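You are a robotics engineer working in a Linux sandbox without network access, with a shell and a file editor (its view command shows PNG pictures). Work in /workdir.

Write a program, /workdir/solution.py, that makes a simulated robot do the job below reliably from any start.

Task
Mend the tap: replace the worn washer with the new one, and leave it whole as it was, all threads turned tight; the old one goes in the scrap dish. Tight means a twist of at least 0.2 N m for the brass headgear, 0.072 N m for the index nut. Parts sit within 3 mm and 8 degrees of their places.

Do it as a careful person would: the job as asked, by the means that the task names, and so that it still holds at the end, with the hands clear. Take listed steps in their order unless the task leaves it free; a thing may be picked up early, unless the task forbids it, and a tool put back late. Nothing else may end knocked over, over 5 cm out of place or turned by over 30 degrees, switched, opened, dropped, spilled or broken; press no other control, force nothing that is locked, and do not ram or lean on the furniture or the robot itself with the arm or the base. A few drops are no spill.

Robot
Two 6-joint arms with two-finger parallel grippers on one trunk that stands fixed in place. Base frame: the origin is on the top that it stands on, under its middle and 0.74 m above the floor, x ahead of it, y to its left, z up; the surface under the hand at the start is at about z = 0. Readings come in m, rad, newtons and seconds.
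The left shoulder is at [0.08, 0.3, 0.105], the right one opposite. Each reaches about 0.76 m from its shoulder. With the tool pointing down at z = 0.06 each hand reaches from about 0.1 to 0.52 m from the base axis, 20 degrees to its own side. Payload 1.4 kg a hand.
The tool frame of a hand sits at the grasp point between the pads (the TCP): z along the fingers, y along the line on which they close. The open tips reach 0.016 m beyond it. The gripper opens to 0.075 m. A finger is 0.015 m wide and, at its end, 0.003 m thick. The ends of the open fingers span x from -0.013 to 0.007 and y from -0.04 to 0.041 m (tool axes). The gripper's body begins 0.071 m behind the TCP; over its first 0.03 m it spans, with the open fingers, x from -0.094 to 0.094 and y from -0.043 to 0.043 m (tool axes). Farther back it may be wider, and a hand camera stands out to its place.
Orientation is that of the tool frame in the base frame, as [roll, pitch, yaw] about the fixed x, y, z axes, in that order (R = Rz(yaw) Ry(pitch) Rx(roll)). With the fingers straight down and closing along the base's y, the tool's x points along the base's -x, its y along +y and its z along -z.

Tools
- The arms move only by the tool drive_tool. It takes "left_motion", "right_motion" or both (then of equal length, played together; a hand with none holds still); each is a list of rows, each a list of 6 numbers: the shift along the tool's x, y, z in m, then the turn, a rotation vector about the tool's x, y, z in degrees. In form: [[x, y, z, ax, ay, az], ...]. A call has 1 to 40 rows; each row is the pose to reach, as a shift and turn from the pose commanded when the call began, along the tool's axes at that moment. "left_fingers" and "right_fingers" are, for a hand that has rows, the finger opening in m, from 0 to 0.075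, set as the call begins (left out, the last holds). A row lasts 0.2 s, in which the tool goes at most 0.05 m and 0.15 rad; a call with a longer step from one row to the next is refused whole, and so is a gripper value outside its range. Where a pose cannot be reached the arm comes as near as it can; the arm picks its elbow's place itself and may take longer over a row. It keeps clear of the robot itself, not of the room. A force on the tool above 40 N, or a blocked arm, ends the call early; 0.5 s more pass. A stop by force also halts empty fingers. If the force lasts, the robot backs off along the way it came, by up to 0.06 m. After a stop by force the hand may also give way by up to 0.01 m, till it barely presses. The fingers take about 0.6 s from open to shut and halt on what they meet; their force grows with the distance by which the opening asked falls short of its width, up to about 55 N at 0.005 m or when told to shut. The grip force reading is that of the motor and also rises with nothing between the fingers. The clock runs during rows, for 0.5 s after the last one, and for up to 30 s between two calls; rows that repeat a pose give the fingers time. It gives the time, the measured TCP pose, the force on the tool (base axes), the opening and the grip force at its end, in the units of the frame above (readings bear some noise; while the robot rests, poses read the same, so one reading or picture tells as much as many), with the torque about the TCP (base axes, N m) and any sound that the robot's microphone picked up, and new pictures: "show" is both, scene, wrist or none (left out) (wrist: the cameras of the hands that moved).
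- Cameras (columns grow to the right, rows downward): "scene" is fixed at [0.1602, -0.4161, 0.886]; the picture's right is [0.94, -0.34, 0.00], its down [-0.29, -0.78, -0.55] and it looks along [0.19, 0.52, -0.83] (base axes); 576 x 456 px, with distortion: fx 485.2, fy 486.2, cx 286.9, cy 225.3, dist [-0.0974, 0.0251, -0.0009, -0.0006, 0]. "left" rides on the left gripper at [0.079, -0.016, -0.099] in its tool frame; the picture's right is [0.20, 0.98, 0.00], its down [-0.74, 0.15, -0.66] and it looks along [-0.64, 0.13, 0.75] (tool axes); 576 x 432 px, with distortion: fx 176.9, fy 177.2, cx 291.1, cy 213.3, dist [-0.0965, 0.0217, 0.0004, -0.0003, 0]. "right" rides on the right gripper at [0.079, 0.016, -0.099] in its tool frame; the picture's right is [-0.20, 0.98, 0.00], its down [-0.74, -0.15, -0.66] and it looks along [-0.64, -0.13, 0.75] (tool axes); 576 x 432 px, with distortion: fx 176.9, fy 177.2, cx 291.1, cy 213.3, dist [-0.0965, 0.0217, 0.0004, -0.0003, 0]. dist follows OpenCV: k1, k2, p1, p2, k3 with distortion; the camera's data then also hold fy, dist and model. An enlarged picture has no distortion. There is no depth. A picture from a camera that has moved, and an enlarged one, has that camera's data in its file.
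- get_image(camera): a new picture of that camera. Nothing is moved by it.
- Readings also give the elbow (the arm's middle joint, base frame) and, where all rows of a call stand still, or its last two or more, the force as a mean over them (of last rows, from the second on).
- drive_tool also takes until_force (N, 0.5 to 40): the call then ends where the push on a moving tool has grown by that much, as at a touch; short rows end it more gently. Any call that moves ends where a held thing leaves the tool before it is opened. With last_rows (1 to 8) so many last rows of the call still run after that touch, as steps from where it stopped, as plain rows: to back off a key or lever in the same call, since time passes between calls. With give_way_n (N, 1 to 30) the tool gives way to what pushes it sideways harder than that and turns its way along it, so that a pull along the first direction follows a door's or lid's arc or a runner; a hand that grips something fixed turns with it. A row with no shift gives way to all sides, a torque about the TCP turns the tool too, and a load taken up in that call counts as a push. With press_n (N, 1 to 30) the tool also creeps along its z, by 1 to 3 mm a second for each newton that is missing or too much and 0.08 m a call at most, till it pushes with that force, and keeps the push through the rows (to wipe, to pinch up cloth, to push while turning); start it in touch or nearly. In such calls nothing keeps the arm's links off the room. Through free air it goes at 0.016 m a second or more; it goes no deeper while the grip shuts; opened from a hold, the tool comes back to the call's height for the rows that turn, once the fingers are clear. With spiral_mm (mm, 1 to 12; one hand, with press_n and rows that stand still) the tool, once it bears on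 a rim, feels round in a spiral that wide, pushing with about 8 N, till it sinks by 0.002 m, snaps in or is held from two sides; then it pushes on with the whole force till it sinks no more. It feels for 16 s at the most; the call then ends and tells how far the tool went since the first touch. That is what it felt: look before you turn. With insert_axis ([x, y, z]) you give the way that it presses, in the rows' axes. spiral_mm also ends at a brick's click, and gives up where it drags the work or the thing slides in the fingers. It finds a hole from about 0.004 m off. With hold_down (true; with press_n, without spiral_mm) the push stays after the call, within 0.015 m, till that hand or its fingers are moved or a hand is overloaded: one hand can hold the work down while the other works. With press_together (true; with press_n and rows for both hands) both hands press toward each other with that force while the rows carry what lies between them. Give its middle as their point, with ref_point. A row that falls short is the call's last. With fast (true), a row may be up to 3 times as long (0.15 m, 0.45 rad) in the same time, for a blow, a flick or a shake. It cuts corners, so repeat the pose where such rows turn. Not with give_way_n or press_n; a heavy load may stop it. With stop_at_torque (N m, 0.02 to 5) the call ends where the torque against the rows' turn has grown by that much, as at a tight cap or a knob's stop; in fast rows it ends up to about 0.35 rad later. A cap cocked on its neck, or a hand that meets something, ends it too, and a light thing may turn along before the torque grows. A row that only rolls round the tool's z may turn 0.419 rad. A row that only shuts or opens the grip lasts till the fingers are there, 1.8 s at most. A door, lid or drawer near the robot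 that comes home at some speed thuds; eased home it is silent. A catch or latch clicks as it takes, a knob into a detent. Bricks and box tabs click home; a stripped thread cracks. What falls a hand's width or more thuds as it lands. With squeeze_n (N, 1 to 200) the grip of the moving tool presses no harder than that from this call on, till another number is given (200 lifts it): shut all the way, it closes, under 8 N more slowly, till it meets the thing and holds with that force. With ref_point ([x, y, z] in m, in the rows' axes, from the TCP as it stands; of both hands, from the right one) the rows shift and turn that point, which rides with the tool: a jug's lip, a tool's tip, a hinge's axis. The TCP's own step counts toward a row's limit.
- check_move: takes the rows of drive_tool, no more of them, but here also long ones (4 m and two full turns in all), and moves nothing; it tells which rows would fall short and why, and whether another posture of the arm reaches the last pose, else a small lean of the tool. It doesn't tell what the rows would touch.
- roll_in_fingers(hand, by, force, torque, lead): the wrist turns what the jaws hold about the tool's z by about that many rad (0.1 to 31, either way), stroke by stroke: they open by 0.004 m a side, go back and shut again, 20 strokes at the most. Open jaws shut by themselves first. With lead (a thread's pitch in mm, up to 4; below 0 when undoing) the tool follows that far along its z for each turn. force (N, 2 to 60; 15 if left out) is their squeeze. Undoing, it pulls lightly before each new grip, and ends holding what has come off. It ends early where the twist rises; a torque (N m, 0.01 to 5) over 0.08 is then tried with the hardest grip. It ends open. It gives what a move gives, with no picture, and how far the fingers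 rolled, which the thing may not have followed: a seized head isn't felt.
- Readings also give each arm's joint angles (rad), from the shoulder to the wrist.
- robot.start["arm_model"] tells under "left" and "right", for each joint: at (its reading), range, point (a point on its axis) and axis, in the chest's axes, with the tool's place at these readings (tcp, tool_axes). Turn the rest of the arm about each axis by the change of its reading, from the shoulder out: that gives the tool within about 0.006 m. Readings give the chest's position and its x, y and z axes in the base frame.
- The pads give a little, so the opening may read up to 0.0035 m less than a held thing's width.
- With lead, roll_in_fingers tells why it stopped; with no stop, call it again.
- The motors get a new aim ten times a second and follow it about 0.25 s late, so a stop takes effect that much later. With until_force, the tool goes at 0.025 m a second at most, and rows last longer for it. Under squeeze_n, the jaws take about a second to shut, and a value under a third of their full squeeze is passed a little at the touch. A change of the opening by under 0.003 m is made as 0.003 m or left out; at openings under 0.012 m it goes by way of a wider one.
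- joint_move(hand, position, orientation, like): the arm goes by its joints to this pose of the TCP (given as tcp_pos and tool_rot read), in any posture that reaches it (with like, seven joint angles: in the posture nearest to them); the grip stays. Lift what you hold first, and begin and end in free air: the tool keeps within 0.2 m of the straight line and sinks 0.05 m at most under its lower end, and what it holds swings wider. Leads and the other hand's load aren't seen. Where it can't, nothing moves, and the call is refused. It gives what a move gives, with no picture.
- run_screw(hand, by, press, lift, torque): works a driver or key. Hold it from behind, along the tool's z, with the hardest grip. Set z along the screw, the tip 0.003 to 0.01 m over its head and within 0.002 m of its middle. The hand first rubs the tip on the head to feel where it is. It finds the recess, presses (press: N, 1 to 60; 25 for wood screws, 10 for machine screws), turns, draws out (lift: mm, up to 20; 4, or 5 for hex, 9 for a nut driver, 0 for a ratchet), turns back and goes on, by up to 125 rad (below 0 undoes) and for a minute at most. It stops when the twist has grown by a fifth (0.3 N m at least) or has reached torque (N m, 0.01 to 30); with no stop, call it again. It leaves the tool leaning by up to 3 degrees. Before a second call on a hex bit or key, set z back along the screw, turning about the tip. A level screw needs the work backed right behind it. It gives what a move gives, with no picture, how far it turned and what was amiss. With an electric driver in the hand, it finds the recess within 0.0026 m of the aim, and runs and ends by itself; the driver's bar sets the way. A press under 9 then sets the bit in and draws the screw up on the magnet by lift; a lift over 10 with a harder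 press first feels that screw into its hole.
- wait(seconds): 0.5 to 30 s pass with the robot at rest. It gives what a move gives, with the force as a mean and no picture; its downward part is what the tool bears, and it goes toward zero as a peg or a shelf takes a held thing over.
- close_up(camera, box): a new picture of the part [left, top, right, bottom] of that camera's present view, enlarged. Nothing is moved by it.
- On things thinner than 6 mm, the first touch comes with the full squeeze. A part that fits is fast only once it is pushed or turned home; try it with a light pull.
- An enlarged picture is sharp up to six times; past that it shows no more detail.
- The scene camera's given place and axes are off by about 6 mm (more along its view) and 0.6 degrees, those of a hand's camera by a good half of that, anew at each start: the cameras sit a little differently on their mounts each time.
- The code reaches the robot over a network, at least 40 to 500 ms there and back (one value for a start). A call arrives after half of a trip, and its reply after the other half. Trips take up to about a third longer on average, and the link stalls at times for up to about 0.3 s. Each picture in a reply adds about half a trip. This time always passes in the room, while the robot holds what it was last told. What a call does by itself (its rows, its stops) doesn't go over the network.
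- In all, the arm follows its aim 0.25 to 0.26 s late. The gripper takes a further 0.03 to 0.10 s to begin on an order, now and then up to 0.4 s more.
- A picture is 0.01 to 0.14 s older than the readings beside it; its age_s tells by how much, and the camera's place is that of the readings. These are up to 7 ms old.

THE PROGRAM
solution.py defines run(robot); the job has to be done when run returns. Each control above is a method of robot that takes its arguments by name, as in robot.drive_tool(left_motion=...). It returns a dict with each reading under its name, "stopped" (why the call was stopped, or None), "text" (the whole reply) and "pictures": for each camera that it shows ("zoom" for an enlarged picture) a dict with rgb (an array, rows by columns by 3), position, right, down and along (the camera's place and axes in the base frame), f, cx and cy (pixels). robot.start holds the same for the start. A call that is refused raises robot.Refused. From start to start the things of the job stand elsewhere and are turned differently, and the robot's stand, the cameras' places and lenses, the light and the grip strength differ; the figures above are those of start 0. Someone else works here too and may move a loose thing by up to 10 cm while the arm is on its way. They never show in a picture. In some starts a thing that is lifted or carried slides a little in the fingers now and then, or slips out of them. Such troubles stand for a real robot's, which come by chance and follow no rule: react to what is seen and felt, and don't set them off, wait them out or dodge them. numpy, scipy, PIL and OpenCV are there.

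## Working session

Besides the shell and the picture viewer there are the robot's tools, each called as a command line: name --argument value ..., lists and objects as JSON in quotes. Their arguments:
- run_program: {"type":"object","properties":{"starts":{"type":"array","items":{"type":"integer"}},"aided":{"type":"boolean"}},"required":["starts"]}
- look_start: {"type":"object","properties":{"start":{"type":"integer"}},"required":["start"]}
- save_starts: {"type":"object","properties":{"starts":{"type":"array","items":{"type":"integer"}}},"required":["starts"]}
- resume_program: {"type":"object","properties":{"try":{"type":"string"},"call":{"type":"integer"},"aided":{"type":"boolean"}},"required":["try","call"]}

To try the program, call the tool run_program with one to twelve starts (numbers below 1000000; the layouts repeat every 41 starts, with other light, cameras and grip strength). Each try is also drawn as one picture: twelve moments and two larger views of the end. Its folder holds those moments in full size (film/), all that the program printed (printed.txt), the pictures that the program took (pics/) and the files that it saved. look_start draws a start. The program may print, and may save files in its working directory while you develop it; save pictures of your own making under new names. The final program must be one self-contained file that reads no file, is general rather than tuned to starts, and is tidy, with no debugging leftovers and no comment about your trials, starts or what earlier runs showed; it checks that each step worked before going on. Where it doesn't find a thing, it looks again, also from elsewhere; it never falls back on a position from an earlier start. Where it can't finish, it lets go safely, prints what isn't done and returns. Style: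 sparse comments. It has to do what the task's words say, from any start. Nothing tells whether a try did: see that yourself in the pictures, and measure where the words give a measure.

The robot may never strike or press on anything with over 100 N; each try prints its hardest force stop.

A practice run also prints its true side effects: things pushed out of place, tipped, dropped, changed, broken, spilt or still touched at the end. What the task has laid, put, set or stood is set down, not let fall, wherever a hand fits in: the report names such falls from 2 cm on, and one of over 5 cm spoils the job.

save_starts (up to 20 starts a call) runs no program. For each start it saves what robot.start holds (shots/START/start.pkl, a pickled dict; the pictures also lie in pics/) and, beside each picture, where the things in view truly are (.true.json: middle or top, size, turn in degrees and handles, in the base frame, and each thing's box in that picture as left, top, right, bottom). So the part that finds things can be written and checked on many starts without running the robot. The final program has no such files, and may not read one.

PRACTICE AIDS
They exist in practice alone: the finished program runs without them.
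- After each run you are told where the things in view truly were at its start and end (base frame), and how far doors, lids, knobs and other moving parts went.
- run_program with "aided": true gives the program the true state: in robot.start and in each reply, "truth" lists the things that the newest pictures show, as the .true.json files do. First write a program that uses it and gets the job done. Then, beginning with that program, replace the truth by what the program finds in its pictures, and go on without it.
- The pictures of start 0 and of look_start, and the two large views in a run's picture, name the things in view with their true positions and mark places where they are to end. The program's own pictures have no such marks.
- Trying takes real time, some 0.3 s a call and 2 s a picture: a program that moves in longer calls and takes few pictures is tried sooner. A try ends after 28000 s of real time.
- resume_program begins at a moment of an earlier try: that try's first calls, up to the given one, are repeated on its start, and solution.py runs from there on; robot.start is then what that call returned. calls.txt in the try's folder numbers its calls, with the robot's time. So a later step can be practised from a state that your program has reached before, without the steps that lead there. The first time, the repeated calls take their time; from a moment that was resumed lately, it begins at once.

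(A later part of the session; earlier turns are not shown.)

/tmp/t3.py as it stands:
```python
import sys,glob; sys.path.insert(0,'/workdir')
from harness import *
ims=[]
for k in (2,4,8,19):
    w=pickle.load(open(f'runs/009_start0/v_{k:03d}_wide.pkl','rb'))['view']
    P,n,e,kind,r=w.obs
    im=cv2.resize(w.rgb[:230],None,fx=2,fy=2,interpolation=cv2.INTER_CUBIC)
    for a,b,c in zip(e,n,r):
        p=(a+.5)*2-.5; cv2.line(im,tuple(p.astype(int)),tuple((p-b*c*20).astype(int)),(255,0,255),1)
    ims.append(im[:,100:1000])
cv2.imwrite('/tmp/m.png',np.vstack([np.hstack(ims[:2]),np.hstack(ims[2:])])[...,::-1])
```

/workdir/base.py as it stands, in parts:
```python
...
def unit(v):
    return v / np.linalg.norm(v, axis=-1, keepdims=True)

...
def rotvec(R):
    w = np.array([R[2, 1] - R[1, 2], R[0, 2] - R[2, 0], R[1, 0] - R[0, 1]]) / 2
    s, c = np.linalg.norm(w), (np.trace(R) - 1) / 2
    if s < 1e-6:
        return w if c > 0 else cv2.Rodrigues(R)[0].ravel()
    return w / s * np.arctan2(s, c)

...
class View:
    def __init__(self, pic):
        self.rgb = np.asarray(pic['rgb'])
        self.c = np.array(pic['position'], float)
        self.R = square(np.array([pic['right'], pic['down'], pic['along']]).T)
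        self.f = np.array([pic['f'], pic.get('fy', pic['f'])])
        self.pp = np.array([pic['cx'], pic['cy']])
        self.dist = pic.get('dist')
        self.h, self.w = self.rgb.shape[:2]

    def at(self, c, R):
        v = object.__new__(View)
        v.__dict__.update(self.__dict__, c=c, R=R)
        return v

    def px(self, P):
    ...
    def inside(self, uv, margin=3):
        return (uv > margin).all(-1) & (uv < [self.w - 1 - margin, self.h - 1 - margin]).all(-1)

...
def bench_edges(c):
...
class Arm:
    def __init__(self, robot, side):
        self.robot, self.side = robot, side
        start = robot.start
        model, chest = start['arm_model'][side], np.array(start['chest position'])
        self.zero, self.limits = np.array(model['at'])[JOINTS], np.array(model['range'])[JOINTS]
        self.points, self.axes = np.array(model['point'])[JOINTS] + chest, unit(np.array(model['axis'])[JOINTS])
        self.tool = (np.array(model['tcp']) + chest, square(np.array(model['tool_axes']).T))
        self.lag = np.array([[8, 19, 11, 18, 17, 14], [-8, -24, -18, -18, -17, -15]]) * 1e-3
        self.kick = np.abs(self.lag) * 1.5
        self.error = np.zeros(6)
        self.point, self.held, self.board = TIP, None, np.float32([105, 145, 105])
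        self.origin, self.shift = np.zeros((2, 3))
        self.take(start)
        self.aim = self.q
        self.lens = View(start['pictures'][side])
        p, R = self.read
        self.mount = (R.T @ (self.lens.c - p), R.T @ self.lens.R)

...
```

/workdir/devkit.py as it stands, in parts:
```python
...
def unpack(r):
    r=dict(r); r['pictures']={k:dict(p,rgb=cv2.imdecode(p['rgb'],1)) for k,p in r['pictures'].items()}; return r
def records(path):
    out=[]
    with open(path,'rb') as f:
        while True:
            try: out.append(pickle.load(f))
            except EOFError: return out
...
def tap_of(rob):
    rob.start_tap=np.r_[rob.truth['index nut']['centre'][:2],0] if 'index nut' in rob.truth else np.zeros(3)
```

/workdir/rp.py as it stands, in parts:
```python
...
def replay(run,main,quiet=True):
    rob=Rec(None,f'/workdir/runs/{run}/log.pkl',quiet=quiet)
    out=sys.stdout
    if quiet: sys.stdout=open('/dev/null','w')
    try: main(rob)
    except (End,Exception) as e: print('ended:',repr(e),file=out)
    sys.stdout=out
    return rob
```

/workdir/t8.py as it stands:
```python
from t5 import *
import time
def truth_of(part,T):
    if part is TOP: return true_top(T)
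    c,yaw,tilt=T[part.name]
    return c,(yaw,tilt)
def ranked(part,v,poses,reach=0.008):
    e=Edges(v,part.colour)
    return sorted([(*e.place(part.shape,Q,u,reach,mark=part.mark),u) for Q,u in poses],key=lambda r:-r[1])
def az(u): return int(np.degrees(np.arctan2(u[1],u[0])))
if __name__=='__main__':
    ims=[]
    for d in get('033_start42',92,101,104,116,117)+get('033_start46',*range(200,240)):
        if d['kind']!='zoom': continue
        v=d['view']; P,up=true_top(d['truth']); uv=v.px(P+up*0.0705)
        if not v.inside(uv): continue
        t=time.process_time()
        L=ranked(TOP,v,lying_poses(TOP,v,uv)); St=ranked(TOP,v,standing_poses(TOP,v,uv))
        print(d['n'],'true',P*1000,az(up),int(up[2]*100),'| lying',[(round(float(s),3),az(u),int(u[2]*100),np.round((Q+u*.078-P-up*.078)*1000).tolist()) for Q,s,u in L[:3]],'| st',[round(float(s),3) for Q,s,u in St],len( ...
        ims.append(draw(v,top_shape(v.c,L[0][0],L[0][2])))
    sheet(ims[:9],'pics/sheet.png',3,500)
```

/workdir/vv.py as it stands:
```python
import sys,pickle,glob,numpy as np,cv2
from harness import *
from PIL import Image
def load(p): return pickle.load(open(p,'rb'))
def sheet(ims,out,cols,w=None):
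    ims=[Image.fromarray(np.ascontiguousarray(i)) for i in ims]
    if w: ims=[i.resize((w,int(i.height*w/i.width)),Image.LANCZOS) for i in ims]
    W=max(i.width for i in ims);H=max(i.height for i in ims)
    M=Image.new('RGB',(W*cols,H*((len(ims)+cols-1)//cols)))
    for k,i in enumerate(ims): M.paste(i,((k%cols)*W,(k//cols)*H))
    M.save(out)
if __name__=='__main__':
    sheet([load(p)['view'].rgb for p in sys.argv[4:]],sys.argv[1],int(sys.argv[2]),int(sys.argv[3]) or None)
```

```bash
cd /workdir && python - <<'E'
from t8 import *
from base import bench_edges
ims=[]
for d in get('036_start42',209,212,218,222,225,229):
    v=d['view']; im=v.rgb.copy(); P=bench_edges(v.c)[0]; uv=v.px(P)
    for a in uv[v.inside(uv)&(unit(P-v.c)@v.R[:,2]>.3)]: cv2.circle(im,tuple(int(b) for b in a),1,(255,0,255),-1)
    cv2.putText(im,str(d['n']),(5,25),0,.8,(0,0,0),2); ims.append(im)
sheet(ims,'pics/sheet.png',3,576)
R=records('runs/036_start42/log.pkl')
np.set_printoptions(precision=3)
for n in [208,209,211,212,213,214,224,225,226,227]:
    name,k,r=R[n]
    print(n,name,r.get('t'),np.array(r.get('left_tcp_pos',0)),np.array(r.get('left_tool_rot',0)),np.array(r.get('left_joint angles',0)),[(np.array(p['position']),np.array(p['along'])) for p in r['pictures'].values()])
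E
```

```text
208 drive_tool 399.4 [0.426 0.101 0.174] [3.114 0.231 2.586] [ 0.51   0.611  0.     0.806  1.494  1.588 -0.045] []
209 get_image None 0 0 0 [(array([0.332, 0.139, 0.253]), array([ 0.758, -0.287, -0.585]))]
211 drive_tool 403.2 [0.525 0.066 0.141] [2.993 0.403 1.971] [ 0.473  0.955  0.     0.361  1.419  1.435 -0.641] []
212 get_image None 0 0 0 [(array([0.453, 0.157, 0.201]), array([ 0.567, -0.711, -0.416]))]
213 close_up None 0 0 0 [(array([0.453, 0.157, 0.2  ]), array([ 0.565, -0.71 , -0.42 ]))]
214 drive_tool 405.2 [0.528 0.065 0.16 ] [2.952 0.445 1.953] [ 0.473  0.899  0.     0.403  1.375  1.436 -0.641] []
224 drive_tool 420.2 [0.51  0.055 0.132] [-3.075  0.4   -3.053] [0.508 0.929 0.    0.442 1.4   1.735 0.552] []
225 get_image None 0 0 0 [(array([0.4  , 0.036, 0.192]), array([ 0.874,  0.165, -0.458]))]
226 close_up None 0 0 0 [(array([0.401, 0.036, 0.194]), array([ 0.876,  0.163, -0.453]))]
227 drive_tool 422.6 [0.517 0.051 0.179] [-2.986  0.513 -3.014] [0.506 0.853 0.    0.419 1.36  1.735 0.552] []
```

View /workdir/pics/sheet.png

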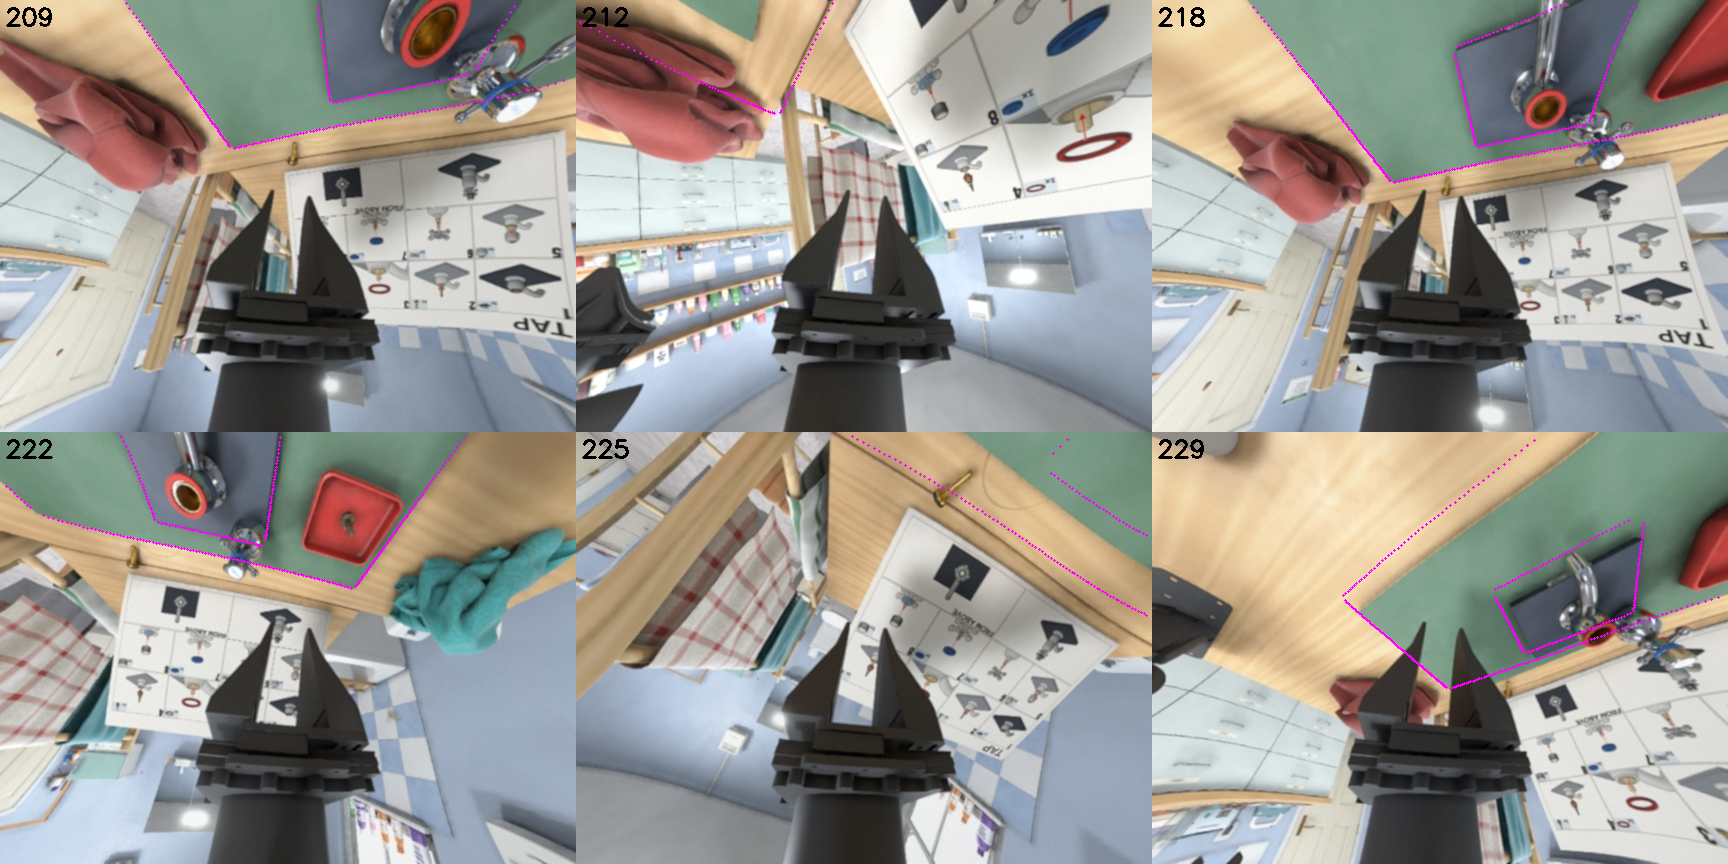

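```bash
cd /workdir && python - <<'E'
from t8 import *
from base import bench_edges
from scipy.spatial.transform import Rotation
R=records('runs/036_start42/log.pkl')
np.set_printoptions(precision=3)
o=np.array([.375,.2,0]); ims=[]
st=unpack(R[0][2]); v0=View(st['pictures']['left']); p0=np.array(st['left_tcp_pos']); R0=Rotation.from_euler('xyz',st['left_tool_rot']).as_matrix()
m=(R0.T@(v0.c-p0),R0.T@v0.R)
for d in get('036_start42',187,209,212,218,222,225):
    n=d['n']; v=d['view']; raw=View(unpack(R[n][2])['pictures']['left']); r=R[n-1][2]
    p=np.array(r['left_tcp_pos']); Q=Rotation.from_euler('xyz',r['left_tool_rot']).as_matrix()
    print(n,'raw-read',(raw.c-p-Q@m[0])*1000,np.degrees(rotvec(raw.R@(Q@m[1]).T)),'believed-raw',(v.c-raw.c+o)*1000,np.degrees(rotvec(v.R@raw.R.T)),np.array(r['left_contact_force']),np.array(r['left_ft_torque']))
    u=raw.at(raw.c-o,raw.R); im=v.rgb.copy(); P=bench_edges(u.c)[0]; uv=u.px(P)
    for a in uv[u.inside(uv)&(unit(P-u.c)@u.R[:,2]>.3)]: cv2.circle(im,tuple(int(b) for b in a),1,(0,0,255),-1)
    cv2.putText(im,str(n),(5,25),0,.8,(0,0,0),2); ims.append(im)
sheet(ims,'pics/sheet.png',3,576)
E
```

```text
187 raw-read [-0.755  0.976 -0.529] [ 0.015  0.12  -0.012] believed-raw [-22.9    -9.388  -7.208] [-4.897 -5.123  3.174] [ 1.6 -1.6  2. ] [-0.01 -0.01  0.03]
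209 raw-read [-0.241  0.684 -0.208] [ 0.009  0.111 -0.033] believed-raw [-19.551 -11.104  -9.662] [-5.02  -5.816  3.444] [-1.4  0.6 -2.4] [0.02 0.02 0.01]
212 raw-read [-1.609  1.451  2.429] [-0.021  0.019 -0.068] believed-raw [-10.021 -11.573   1.184] [-4.916 -5.364  3.086] [ 4.2 -2.   1.2] [0.02 0.11 0.02]
218 raw-read [-0.386  0.225 -0.147] [-0.105 -0.001 -0.017] believed-raw [-22.148 -10.125 -15.533] [-4.139 -4.631  3.557] [-1.7  1.5 -2.1] [-0.02 -0.03  0.03]
222 raw-read [-0.337  0.074 -0.431] [-0.085  0.018 -0.084] believed-raw [-13.367  -6.269  -8.398] [-0.855 -8.543  3.898] [1.9 0.8 1.1] [ 0.04 -0.04  0.01]
225 raw-read [-0.235 -0.015 -2.112] [ 0.202  0.443 -0.061] believed-raw [ 4.337 -7.871 15.161] [-5.565 -7.438  3.654] [ 0.6 -0.1 -0.5] [ 0.04  0.03 -0.01]
```

View /workdir/pics/sheet.png

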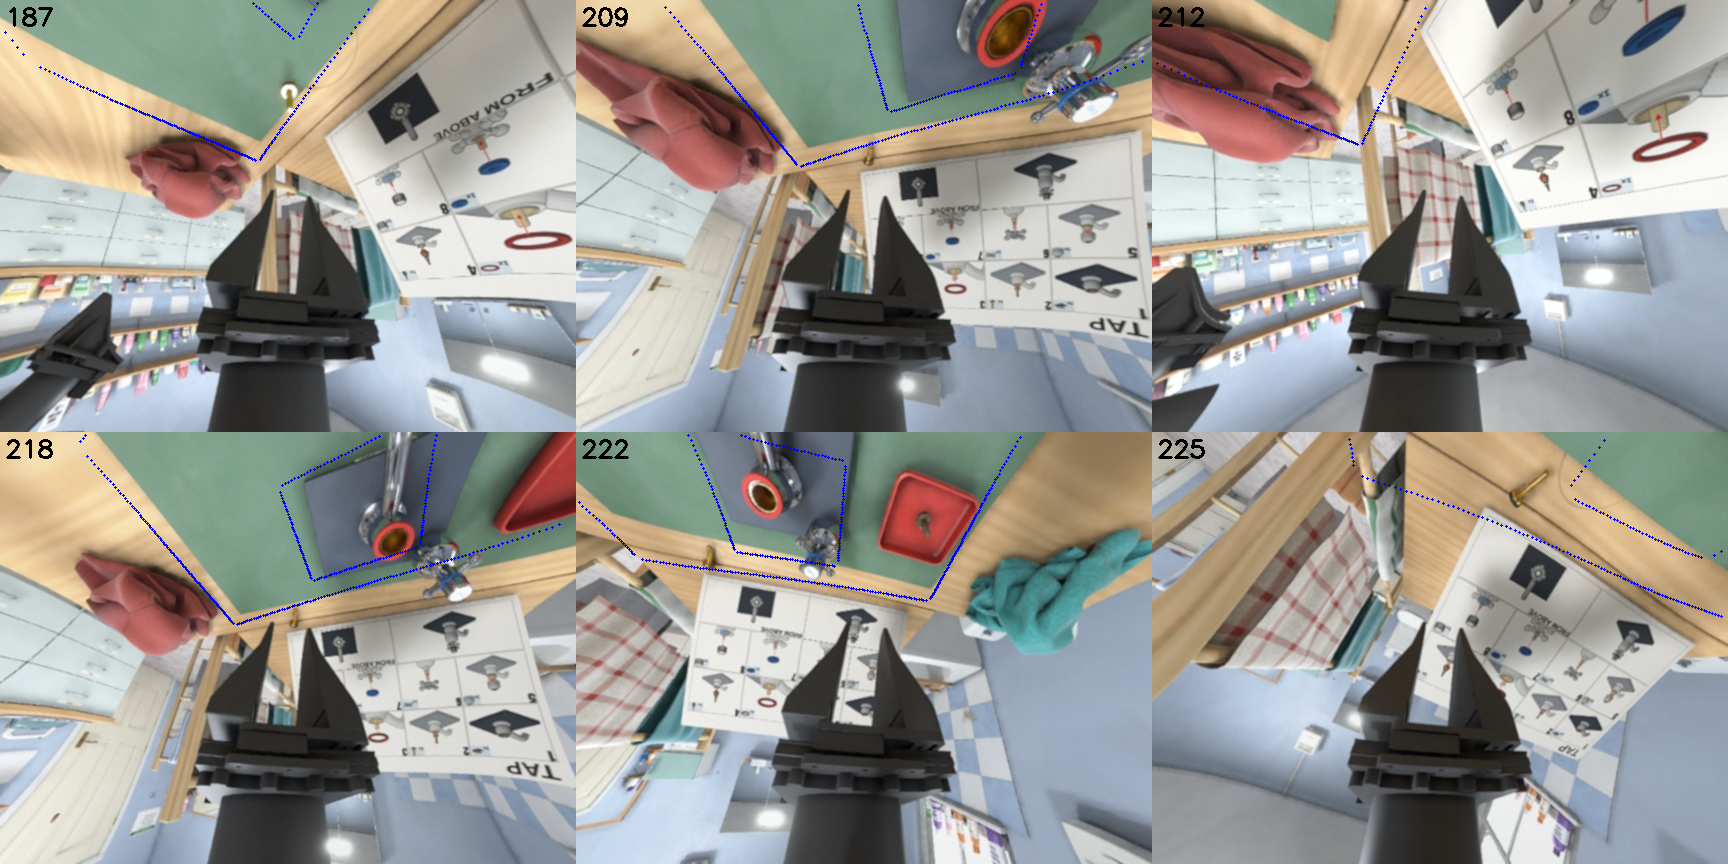

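```bash
cd /workdir && cat > t12.py <<'E'
from devkit import *
import glob
np.set_printoptions(precision=2)
for f in sorted(glob.glob('runs/03[0146]_*/log.pkl')):
    R=records(f); el=[(r['left_joint angles'][3],r['left_joint angles'][4],n) for n,(name,k,r) in enumerate(R) if 'left_joint angles' in r]
    pics=[n for n,(name,k,r) in enumerate(R) if name=='get_image' and k['camera']=='left']
    at={n:e for e,w,n in el}
    print(f[5:-8],'min elbow %.2f'%min(el)[0],'max wrist %.2f'%max(w for e,w,n in el),'looks',sorted((round(at.get(n-1,9),2),n) for n in pics)[:6],'blocked',sum('blocked' in (r.get('stopped') or '') for _,_,r in R))
E
python t12.py
```

```text
030_start17 min elbow 0.72 max wrist 1.47 looks [(0.83, 110), (1.0, 78), (1.22, 16), (1.29, 18), (1.46, 96), (1.54, 6)] blocked 0
030_start3 min elbow 0.94 max wrist 1.44 looks [(1.02, 118), (1.15, 84), (1.27, 152), (1.3, 168), (1.36, 16), (1.38, 171)] blocked 0
031_start17 min elbow 0.33 max wrist 1.45 looks [(0.52, 112), (0.82, 117), (0.83, 108), (1.02, 77), (1.13, 176), (1.15, 192)] blocked 0
031_start18 min elbow 0.69 max wrist 1.47 looks [(0.96, 114), (1.13, 74), (1.22, 156), (1.24, 119), (1.27, 179), (1.3, 16)] blocked 0
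034_start44 min elbow 0.95 max wrist 1.44 looks [(1.0, 113), (1.11, 75), (1.28, 154), (1.3, 167), (1.36, 16), (1.39, 170)] blocked 0
034_start47 min elbow 1.19 max wrist 1.43 looks [(1.19, 124), (1.24, 87), (1.27, 171), (1.3, 132), (1.37, 192), (1.42, 16)] blocked 0
034_start48 min elbow 0.38 max wrist 1.48 looks [(0.66, 124), (0.97, 129), (1.18, 120), (1.24, 82), (1.3, 190), (1.39, 213)] blocked 0
034_start49 min elbow 0.56 max wrist 1.49 looks [(0.81, 182), (0.84, 108), (1.02, 73), (1.03, 113), (1.11, 177), (1.16, 196)] blocked 0
034_start50 min elbow 1.34 max wrist 1.42 looks [(1.38, 112), (1.47, 81), (1.52, 151), (1.56, 169), (1.59, 16), (1.67, 172)] blocked 0
034_start51 min elbow 1.04 max wrist 1.42 looks [(1.04, 117), (1.23, 164), (1.24, 113), (1.38, 80), (1.49, 159), (1.49, 188)] blocked 0
034_start52 min elbow 1.25 max wrist 1.44 looks [(1.25, 118), (1.25, 162), (1.42, 80), (1.47, 157), (1.48, 181), (1.53, 16)] blocked 0
034_start53 min elbow 0.30 max wrist 1.49 looks [(0.3, 127), (0.39, 121), (0.52, 118), (0.77, 124), (0.78, 133), (0.83, 106)] blocked 0
034_start54 min elbow 1.29 max wrist 1.49 looks [(1.35, 165), (1.38, 122), (1.41, 85), (1.44, 10), (1.45, 160), (1.53, 180)] blocked 0
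034_start55 min elbow 0.87 max wrist 1.48 looks [(0.93, 123), (1.26, 120), (1.36, 86), (1.44, 168), (1.46, 183), (1.47, 128)] blocked 0
034_start56 min elbow 0.34 max wrist 1.39 looks [(0.48, 128), (1.07, 133), (1.28, 124), (1.39, 86), (1.5, 202), (1.52, 215)] blocked 0
034_start57 min elbow 0.56 max wrist 1.47 looks [(0.64, 123), (0.93, 128), (1.01, 178), (1.05, 120), (1.13, 84), (1.21, 173)] blocked 0
036_start42 min elbow 0.25 max wrist 1.52 looks [(0.25, 317), (0.28, 261), (0.34, 281), (0.36, 212), (0.36, 248), (0.39, 302)] blocked 6
```

```bash
cd /workdir && sed -n '/worn_scrapped/,/== seat_washer/p' runs/034_start53/dev.txt | cut -c1-200; sed -n '/worn_scrapped/,/== seat_washer/p' runs/034_start56/dev.txt | cut -c1-200 | head -12; cat > t13.py <<'E'
from devkit import *
from base import *
from vv import sheet
np.set_printoptions(precision=2)
ims=[]
for run,ns in [('034_start53',[118,121,124,127]),('034_start56',[128]),('036_start42',[187])]:
    R=records(f'runs/{run}/log.pkl'); o=np.r_[[t for t in R[0][2]['truth'] if t['name']=='index nut'][0]['centre'][:2],0]
    for n in ns:
        raw=View(unpack(R[n][2])['pictures']['left']); u=raw.at(raw.c-o,raw.R); im=raw.rgb.copy(); P=bench_edges(u.c)[0]; uv=u.px(P)
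        for a in uv[u.inside(uv)&(unit(P-u.c)@u.R[:,2]>.3)]: cv2.circle(im,tuple(int(b) for b in a),1,(0,0,255),-1)
        cv2.putText(im,f'{run[4:]} {n}',(5,25),0,.8,(0,0,0),2); ims.append(im); print(run,n,np.array(R[n-1][2]['left_joint angles']),R[n-1][2]['left_tcp_pos'])
sheet(ims,'pics/sheet.png',3,576)
E
python t13.py
```

```text
101 == worn_scrapped True t 0
104 == stand_back None t 234
106 look p [   0.3 -108.4  154.4] yaw -42 tilt 15.9 side -0.6 gap 25.8 Tz -0.07
108 spot new washer [  42.2 -236.2    9. ] up [  0.   0. 100.] [37.] new [  14 -237   29] y-11 t0
108 stance [  42.2 -236.2   39.5] 0.0
109 == stand_back None t 241
113 look p [  28.2 -246.    44.2] yaw -51 tilt 29.2 side -3.0 gap 25.8 Tz 0.02
114 confirm new washer None [18.] new [  14 -237   29] y-11 t0
114 reach None p [  28.2 -246.    44.2] yaw -51 tilt 29.2 side -3.0 gap 25.8 Tz 0.02
115 == fetch None t 249
116 == stand_back None t 251
118 look p [  37.5 -190.9  164.1] yaw -45 tilt 31.4 side -0.9 gap 25.8 Tz 0.03
119 == stand_back None t 0
121 look p [  -1.4 -225.7  171.1] yaw -16 tilt 32.3 side -7.9 gap 25.8 Tz 0.01
122 confirm new washer None [18.] new [  14 -237   29] y-11 t0
122 spot new washer None [18.] new [  14 -237   29] y-11 t0
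122 == stand_back None t 0
124 look p [   2.9 -100.2  184.4] yaw -41 tilt 22.5 side -0.1 gap 25.8 Tz 0.06
125 == stand_back None t 0
127 look p [  -1.4 -225.3  154.8] yaw -17 tilt 26.4 side -8.1 gap 25.8 Tz 0.03
128 confirm new washer [  12.7 -232.3    9. ] up [  0.   0. 100.] [29.] new [  14 -237   29] y-11 t0
128 spot new washer [  12.7 -232.3    9. ] up [  0.   0. 100.] [29.] new [  14 -237   29] y-11 t0
128 stance [  12.7 -232.3   39.5] 0.0
129 == stand_back None t 266
133 look p [  11.2 -228.2   54.2] yaw -51 tilt 26.2 side 0.3 gap 25.8 Tz 0.00
134 confirm new washer [  13.6 -235.4    9. ] up [  0.   0. 100.] [26.] new [  14 -237   29] y-11 t0
145 reach [  13.6 -235.4   39.5] p [  13.8 -235.1   39.1] yaw -52 tilt 25.9 side 0.3 gap 25.8 Tz 0.01
146 grip True p [  13.8 -235.7   39.2] yaw -52 tilt 26.0 side 0.3 gap 6.9 Tz -0.03 21.7
147 == fetch None t 291
152 == watch None t 304
154 look p [ 25.8  -5.3 106.3] yaw -29 tilt 25.5 side 0.1 gap 6.9 Tz 0.02
155 gauge True [31.] p [ 24.2  -4.4 110.5] yaw -29 tilt 25.5 side 0.1 gap 6.9 Tz 0.02 point [13.4 -0.  38.4] lean 25.5 new [ 25  -5 131] y12 t1
157 look p [ 5.1  0.1 90.2] yaw -28 tilt 28.1 side -0.1 gap 6.9 Tz 0.02
168 gauge True [27.] p [ 0.5 -0.1 75.5] yaw -29 tilt 25.3 side 0.1 gap 6.9 Tz -0.03 point [13.8 -0.  39.2] lean 26.1 new [ 0 -1 95] y12 t1
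170 look p [ 1.3 -0.9 86. ] yaw -29 tilt 28.5 side -0.0 gap 6.9 Tz -0.02
175 gauge True [30.] p [ 1.3 -0.9 77.6] yaw -29 tilt 27.0 side 0.0 gap 6.9 Tz -0.02 point [13.   0.  38.8] lean 24.7 new [ 1 -1 97] y12 t0
177 gauge True [28.] p [ 0.4 -0.3 77.3] yaw -29 tilt 26.7 side 0.0 gap 6.9 Tz -0.01 point [12.9  0.  39. ] lean 25.2 new [ 0 -1 97] y12 t0
178 sink 0.07 True p [-0.4  0.1 67.1] yaw -29 tilt 25.0 side 0.1 gap 6.9 Tz 0.01
179 sink 0.064 True p [-0.6 -0.1 63.9] yaw -29 tilt 24.4 side 0.1 gap 6.9 Tz -0.01
183 sink 0.0461 True p [-0.4 -1.  46. ] yaw -29 tilt 25.0 side -0.1 gap 6.9 Tz 0.02
184 == seat_washer None t 345
119 == worn_scrapped True t 0
122 == stand_back None t 302
124 look p [ -2.8 -87.5 168.3] yaw -43 tilt 13.9 side 0.5 gap 25.9 Tz 0.02
126 == stand_back None t 0
128 look p [ 101.6 -176.   172.4] yaw -76 tilt 24.6 side 5.6 gap 25.9 Tz 0.00
129 confirm new washer [  90.6 -160.4    9. ] up [  0.   0. 100.] [32.] new [  91 -162   29] y-141 t0
129 spot new washer [  90.6 -160.4    9. ] up [  0.   0. 100.] [32.] new [  91 -162   29] y-141 t0
129 stance [  90.6 -160.4   39.5] 0.0
129 == stand_back None t 0
133 look p [  95.  -163.6   55.2] yaw -42 tilt 16.6 side -0.3 gap 25.9 Tz -0.03
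134 confirm new washer [  91.3 -158.8    9. ] up [  0.   0. 100.] [29.] new [  91 -162   29] y-141 t0
150 reach [  91.3 -158.8   39.5] p [  92.1 -157.6   37.3] yaw -42 tilt 13.4 side -0.5 gap 25.9 Tz 0.01
034_start53 118 [ 0.85  0.77  0.    0.52  1.34  1.62 -0.05] [0.3976, -0.0706, 0.1864]
034_start53 121 [0.94 0.85 0.   0.39 1.41 1.78 0.52] [0.3702, -0.1052, 0.1877]
034_start53 124 [ 0.72  0.59  0.    0.77  1.46  1.54 -0.1 ] [0.3818, 0.0162, 0.1951]
034_start53 127 [0.91 0.95 0.   0.3  1.48 1.7  0.48] [0.3729, -0.1018, 0.1544]
034_start56 128 [ 0.76  0.77  0.    0.48  1.39  1.44 -0.62] [0.4254, -0.0447, 0.1979]
036_start42 187 [ 0.53  0.68  0.    0.71  1.43  1.44 -0.64] [0.4594, 0.0735, 0.1717]
```

View /workdir/pics/sheet.png

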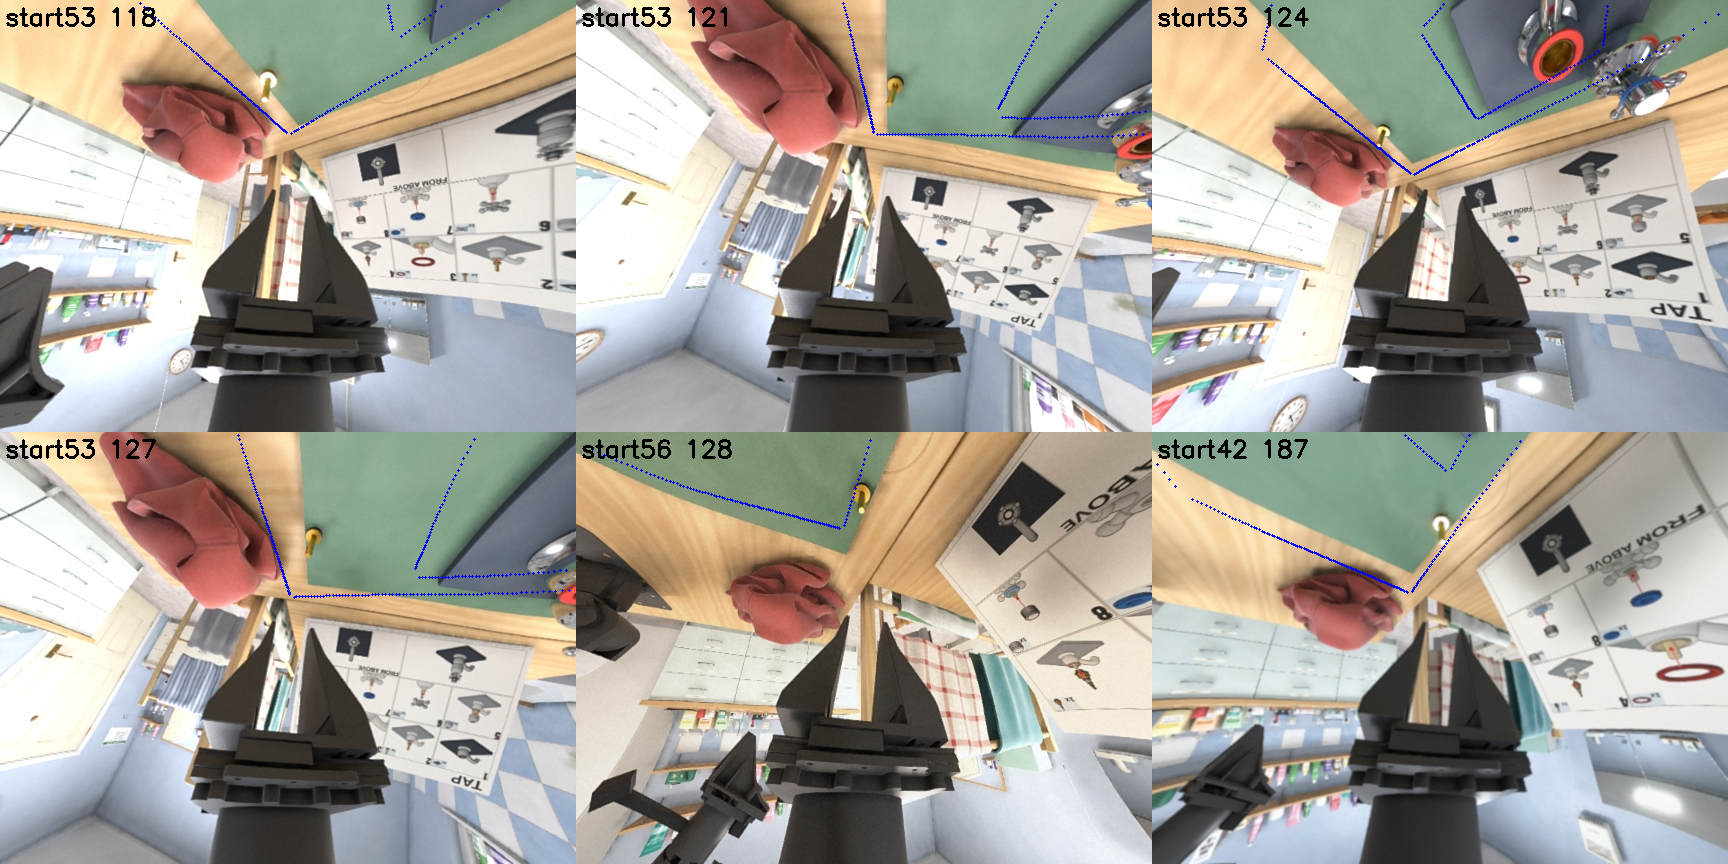

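```bash
cd /workdir && cat > solution.py <<'E'
import numpy as np
def run(robot):
    def show(r): print({k:r[k] for k in r if k.startswith('left_') and k[5:8] in ('tcp','too','con','joi')},r['stopped'])
    show(robot.start)
    robot.close_up(camera='scene',box=[250,150,500,400]); robot.get_image(camera='left'); robot.get_image(camera='right')
    show(robot.wait(seconds=3)); robot.get_image(camera='left')
    for k in range(3):
        show(robot.drive_tool(left_motion=[[0.02,0,-0.01,0,0,0]]*4)); robot.get_image(camera='left')
E
```

```text
(no output)
```

resume_program --try "036_start42" --call 211

```text
start 42: the program ran to its end; ended at 414 s after 11 calls; force stops 0; side effects: none; picture: runs/037_start42/film.png
truly, at the start (base frame, m): new washer middle [0.463, 0.051, 0.029], turned 140.0 degrees; brass headgear middle [0.375, 0.2, 0.1], turned -90.0 degrees; chrome shroud middle [0.375, 0.2, 0.086], turned -90.0 degrees; cross handle middle [0.375, 0.2, 0.121], turned -90.0 degrees; marker ring middle [0.375, 0.2, 0.129], turned -90.0 degrees; index nut middle [0.375, 0.2, 0.139], turned -90.0 degrees; tap scrap top [0.375, 0.375, 0.013], turned -90.0 degrees; red shorts middle [0.412, -0.195, 0.033], its own corners (two of the hem, then the upper outer ends) [[0.363, -0.184, 0.001], [0.369, -0.302, 0.001], [0.478, -0.314, 0.004], [0.504, -0.166, 0.003]], the middle of its top edge [0.433, -0.271, 0.001], 18% lying open; scrap dish middle [0.375, 0.375, 0.02], turned -90.0 degrees; spare tap body middle [0.358, 0.2, 0.039], turned -90.0 degrees; tap mending board middle [0.345, 0.2, 0.005], turned -90.0 degrees; tap leaflet middle [0.656, 0.23, 0.133], turned -89.0 degrees; teal t-shirt middle [0.419, 0.625, 0.035],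 its own corners (two of the hem, then the upper outer ends) [[0.338, 0.63, 0.002], [0.414, 0.648, 0.001], [0.435, 0.527, 0.001], [0.358, 0.698, 0.003]], the middle of its top edge [0.511, 0.572, 0.002], 17% lying open; tea towel middle [0.722, -0.161, 0.191], its own corners [[0.856, -0.15, 0.088], [0.611, -0.15, 0.066], [0.593, -0.172, 0.082], [0.833, -0.166, 0.065]], 10% lying open
truly, at the end (base frame, m): new washer middle [0.5, -0.016, 0.007], turned 55.0 degrees; fibre seal middle [0.374, 0.199, 0.069], turned -89.0 degrees; brass headgear middle [0.419, 0.255, 0.064], turned 47.0 degrees; chrome shroud middle [0.419, 0.256, 0.051], turned 88.0 degrees; cross handle middle [0.419, 0.255, 0.085], turned 48.0 degrees; marker ring middle [0.419, 0.255, 0.093], turned 48.0 degrees; index nut middle [0.419, 0.255, 0.103], turned 48.0 degrees; worn washer middle [0.374, 0.375, 0.033], turned -60.0 degrees; tap scrap top [0.375, 0.375, 0.013], turned -90.0 degrees; spare tap body middle [0.358, 0.2, 0.039], turned -90.0 degrees; tap mending board middle [0.345, 0.2, 0.005], turned -90.0 degrees; tap leaflet middle [0.656, 0.23, 0.133], turned -89.0 degrees; scrap dish middle [0.375, 0.375, 0.02], turned -90.0 degrees; red shorts middle [0.412, -0.195, 0.033], its own corners (two of the hem, then the upper outer ends) [[0.363, -0.184, 0.001], [0.369, -0.302, 0.001], [0.478, -0.314, 0.004], [0.504, -0.166, 0.003]], the middle of its top edge [0.433, -0.271, 0.001], 18% lying open; tea towel middle [0.722, -0.161, 0.191], its own corners [[0.856, -0.15, 0.088], [0.611, -0.15, 0.066], [0.593, -0.172, 0.082], [0.833, -0.166, 0.065]], 10% lying open
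{'left_tcp_pos': [0.5205, 0.0692, 0.1282], 'left_tool_rot': [3.028, 0.363, 1.986], 'left_contact_force': [3.3, -1.5, -0.3], 'left_joint angles': [0.471, 0.99, 0.0, 0.335, 1.461, 1.435, -0.639]} stopped in row 10 (left hand): the arm was blocked; the commanded pose is now the measured one
{'left_tcp_pos': [0.5215, 0.0687, 0.1342], 'left_tool_rot': [3.016, 0.377, 1.983], 'left_contact_force': [2.8, -2.1, -0.8], 'left_joint angles': [0.471, 0.976, 0.0, 0.342, 1.45, 1.435, -0.639]} None
{'left_tcp_pos': [0.5131, 0.0856, 0.1552], 'left_tool_rot': [2.969, 0.423, 1.974], 'left_contact_force': [-6.0, 2.5, -2.8], 'left_joint angles': [0.45, 0.716, 0.0, 0.749, 1.241, 1.435, -0.651]} None
{'left_tcp_pos': [0.505, 0.1045, 0.1616], 'left_tool_rot': [2.939, 0.443, 1.964], 'left_contact_force': [-5.0, 2.0, -3.7], 'left_joint angles': [0.421, 0.581, 0.0, 0.955, 1.14, 1.426, -0.679]} stopped in row 4 (left hand): the arm was blocked; the commanded pose is now the measured one
{'left_tcp_pos': [0.4842, 0.1283, 0.1257], 'left_tool_rot': [3.018, 0.354, 2.005], 'left_contact_force': [-2.4, -0.1, -3.0], 'left_joint angles': [0.394, 0.546, 0.0, 1.126, 1.122, 1.429, -0.695]} stopped in row 4 (left hand): the arm was blocked; the commanded pose is now the measured one
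```

```bash
cd /workdir && ls runs/037_start42/pics | tail -20; python - <<'E'
import glob,cv2
from vv import sheet
f=sorted(glob.glob('runs/037_start42/pics/*.png'))[-7:]
ims=[cv2.resize(cv2.imread(a)[...,::-1].copy(),(576,432)) for a in f]; print(f)
sheet(ims,'pics/sheet.png',4,480)
E
```

```text
253_zoom.json
253_zoom.png
254_left.json
254_left.png
255_right.json
255_right.png
257_left.json
257_left.png
259_left.json
259_left.png
262_left.json
262_left.png
264_left.json
264_left.png
['runs/037_start42/pics/253_zoom.png', 'runs/037_start42/pics/254_left.png', 'runs/037_start42/pics/255_right.png', 'runs/037_start42/pics/257_left.png', 'runs/037_start42/pics/259_left.png', 'runs/037_start42/pics/262_left.png', 'runs/037_start42/pics/264_left.png']
```

View /workdir/pics/sheet.png

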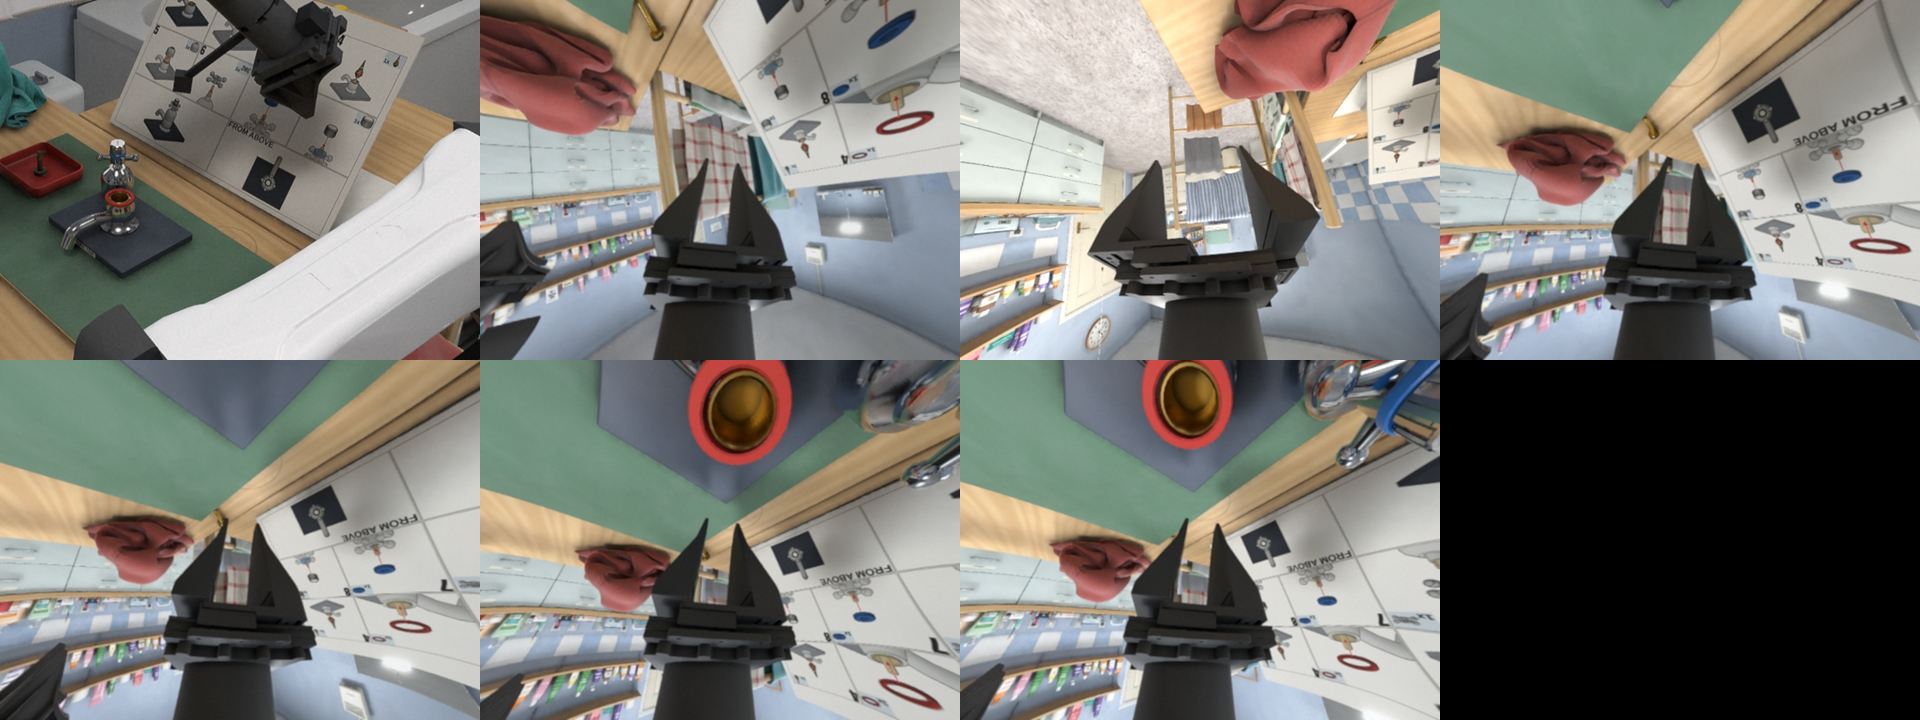

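```bash
cd /workdir && cat > t12.py <<'E'
from devkit import *
import glob,sys
np.set_printoptions(precision=2)
for f in sorted(sum((glob.glob(f'runs/{p}_*/log.pkl') for p in sys.argv[1:]),[])):
    R=records(f); out=[]
    for s in ('left','right'):
        el=[(r[s+'_joint angles'][3],n) for n,(name,k,r) in enumerate(R) if s+'_joint angles' in r]; out.append('%.2f@%d'%min(el))
    g=[r['left_joint angles'][3] for name,k,r in R if k.get('left_fingers')==0]
    print(f[5:-8],'min elbow',*out,'at grips %.2f'%min(g),'blocked',sum('blocked' in (r.get('stopped') or '') for _,_,r in R))
E
python t12.py 028 030 031 034; cat t3.py
```

```text
028_start0 min elbow 0.53@136 1.29@0 at grips 0.95 blocked 0
028_start1 min elbow 0.54@163 0.94@348 at grips 0.89 blocked 0
028_start10 min elbow 1.05@122 1.29@0 at grips 1.61 blocked 0
028_start11 min elbow 1.22@118 1.29@0 at grips 1.60 blocked 0
028_start13 min elbow 1.32@141 1.17@118 at grips 1.67 blocked 0
028_start15 min elbow 0.36@125 1.29@0 at grips 1.10 blocked 0
028_start17 min elbow 0.41@133 1.29@0 at grips 0.93 blocked 0
028_start2 min elbow 0.51@123 0.93@297 at grips 0.96 blocked 0
028_start3 min elbow 0.95@135 1.24@115 at grips 1.43 blocked 0
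028_start6 min elbow 1.21@113 1.03@265 at grips 1.50 blocked 0
028_start7 min elbow 0.47@116 1.06@302 at grips 1.01 blocked 0
028_start8 min elbow 0.60@117 1.29@0 at grips 0.99 blocked 0
030_start17 min elbow 0.72@114 1.29@0 at grips 1.27 blocked 0
030_start3 min elbow 0.94@120 1.22@114 at grips 1.43 blocked 0
031_start17 min elbow 0.33@133 1.29@0 at grips 0.82 blocked 0
031_start18 min elbow 0.69@116 1.25@277 at grips 1.24 blocked 0
034_start44 min elbow 0.95@115 1.25@110 at grips 1.43 blocked 0
034_start47 min elbow 1.19@123 1.00@300 at grips 1.51 blocked 0
034_start48 min elbow 0.38@150 1.03@316 at grips 0.98 blocked 0
034_start49 min elbow 0.56@110 1.29@0 at grips 1.03 blocked 0
034_start50 min elbow 1.34@0 1.22@266 at grips 1.70 blocked 0
034_start51 min elbow 1.04@119 1.29@0 at grips 1.59 blocked 0
034_start52 min elbow 1.25@161 1.29@0 at grips 1.61 blocked 0
034_start53 min elbow 0.30@126 1.29@0 at grips 0.76 blocked 0
034_start54 min elbow 1.29@124 1.16@315 at grips 1.65 blocked 0
034_start55 min elbow 0.87@125 1.27@0 at grips 1.46 blocked 0
034_start56 min elbow 0.34@130 1.29@0 at grips 1.07 blocked 0
034_start57 min elbow 0.56@125 1.20@310 at grips 0.94 blocked 0
"""kinematic dry run of the righting sequences"""
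import sys; sys.path.insert(0,'/workdir')
from devkit import *
from tap import *
import time
rob=Rec(None,'/workdir/runs/030_start17/log.pkl',quiet=True)
J=Job(rob); hand=J.hand
W={}
def tool():
    p,R=hand.pose(); return p-R@hand.point,R
def follow(path,**k):
    for q in path:
        hand.q=hand.aim=q
        if 'rel' in W:
            p,R=tool(); W['P'],W['up']=p+R@W['rel'][0],R@W['rel'][1]
        c=J.clearance(*hand.pose(),0.02); W['c']=min(W['c'],c)
    return True
hand.follow=follow
def trim(p,*a,**k): follow([hand.joints(p,hand.pose()[1])])
hand.trim=trim
hand.fingers=lambda gap,**k: W.pop('rel',None)
J.look=lambda: None
J.confirm=lambda part,pose: (W['P'],W['up'])
J.gauge=lambda: None
J.find_top=lambda P:(P,0.3)
def grip(*a):
    p,R=tool(); W['rel']=(R.T@(W['P']-p),R.T@W['up']); return True
J.grip=grip
def lie(part,mid,a):
    (s0,h0),(s1,h1)=part.rests; sl=(h1-h0)/(s1-s0)
    up=heading(a)*np.sqrt(1-sl*sl)+Z*sl
    W['P'],W['up']=level(mid,ground(mid)+h0+sl*(part.grip-s0))-up*part.grip,up
for origin in [(0.375,0.1,0),(0.325,0.1,0),(0.375,0.2,0),(0.325,0.2,0)]:
  hand.origin=np.array(origin); print('origin',origin)
  for part,places in [(NEW,[(0.06,-0.22),(-0.08,-0.15),(0.0,-0.055)]),(TOP,[(0.04,0.055),(0.09,0.04),(-0.04,0.06)])]:
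    for x,y in places:
        out=[]
        for a in range(0,360,45):
            P=np.array([x,y,0.]); J.let_go(0.03); hand.q=np.array([0,0.4,1.3,1.2,1.55,0]); W['c']=1
            hand.q=J.route(level(P,OVER_ALL),J.upright(P))[-1]
            lie(part,P,np.radians(a)+hand.bearing(P)); txt=''
            try:
              for n in range(4):
                lean=J.take_lying(part,W['P'],W['up'])
                if part is TOP: J.right_top(); txt+='T'; break
                J.right_washer(lean); tilt=np.degrees(np.arccos(W['up'][2])); txt+=f"{tilt:.0f}/{(W['P'][2]-0.009)*1000:.0f} "
                if tilt<35: break
                lie(part,W['P']+W['up']*part.grip,np.arctan2(W['up'][1],W['up'][0]))
            except Trouble as e:
                tb=traceback.extract_tb(sys.exc_info()[2]); txt+='X'+'>'.join(f.name[:7] for f in tb[1:4])
            out.append(f"{txt} c{W['c']*1000:.0f}")
        print(part.name[:3],x,y,'|'.join(out))
```

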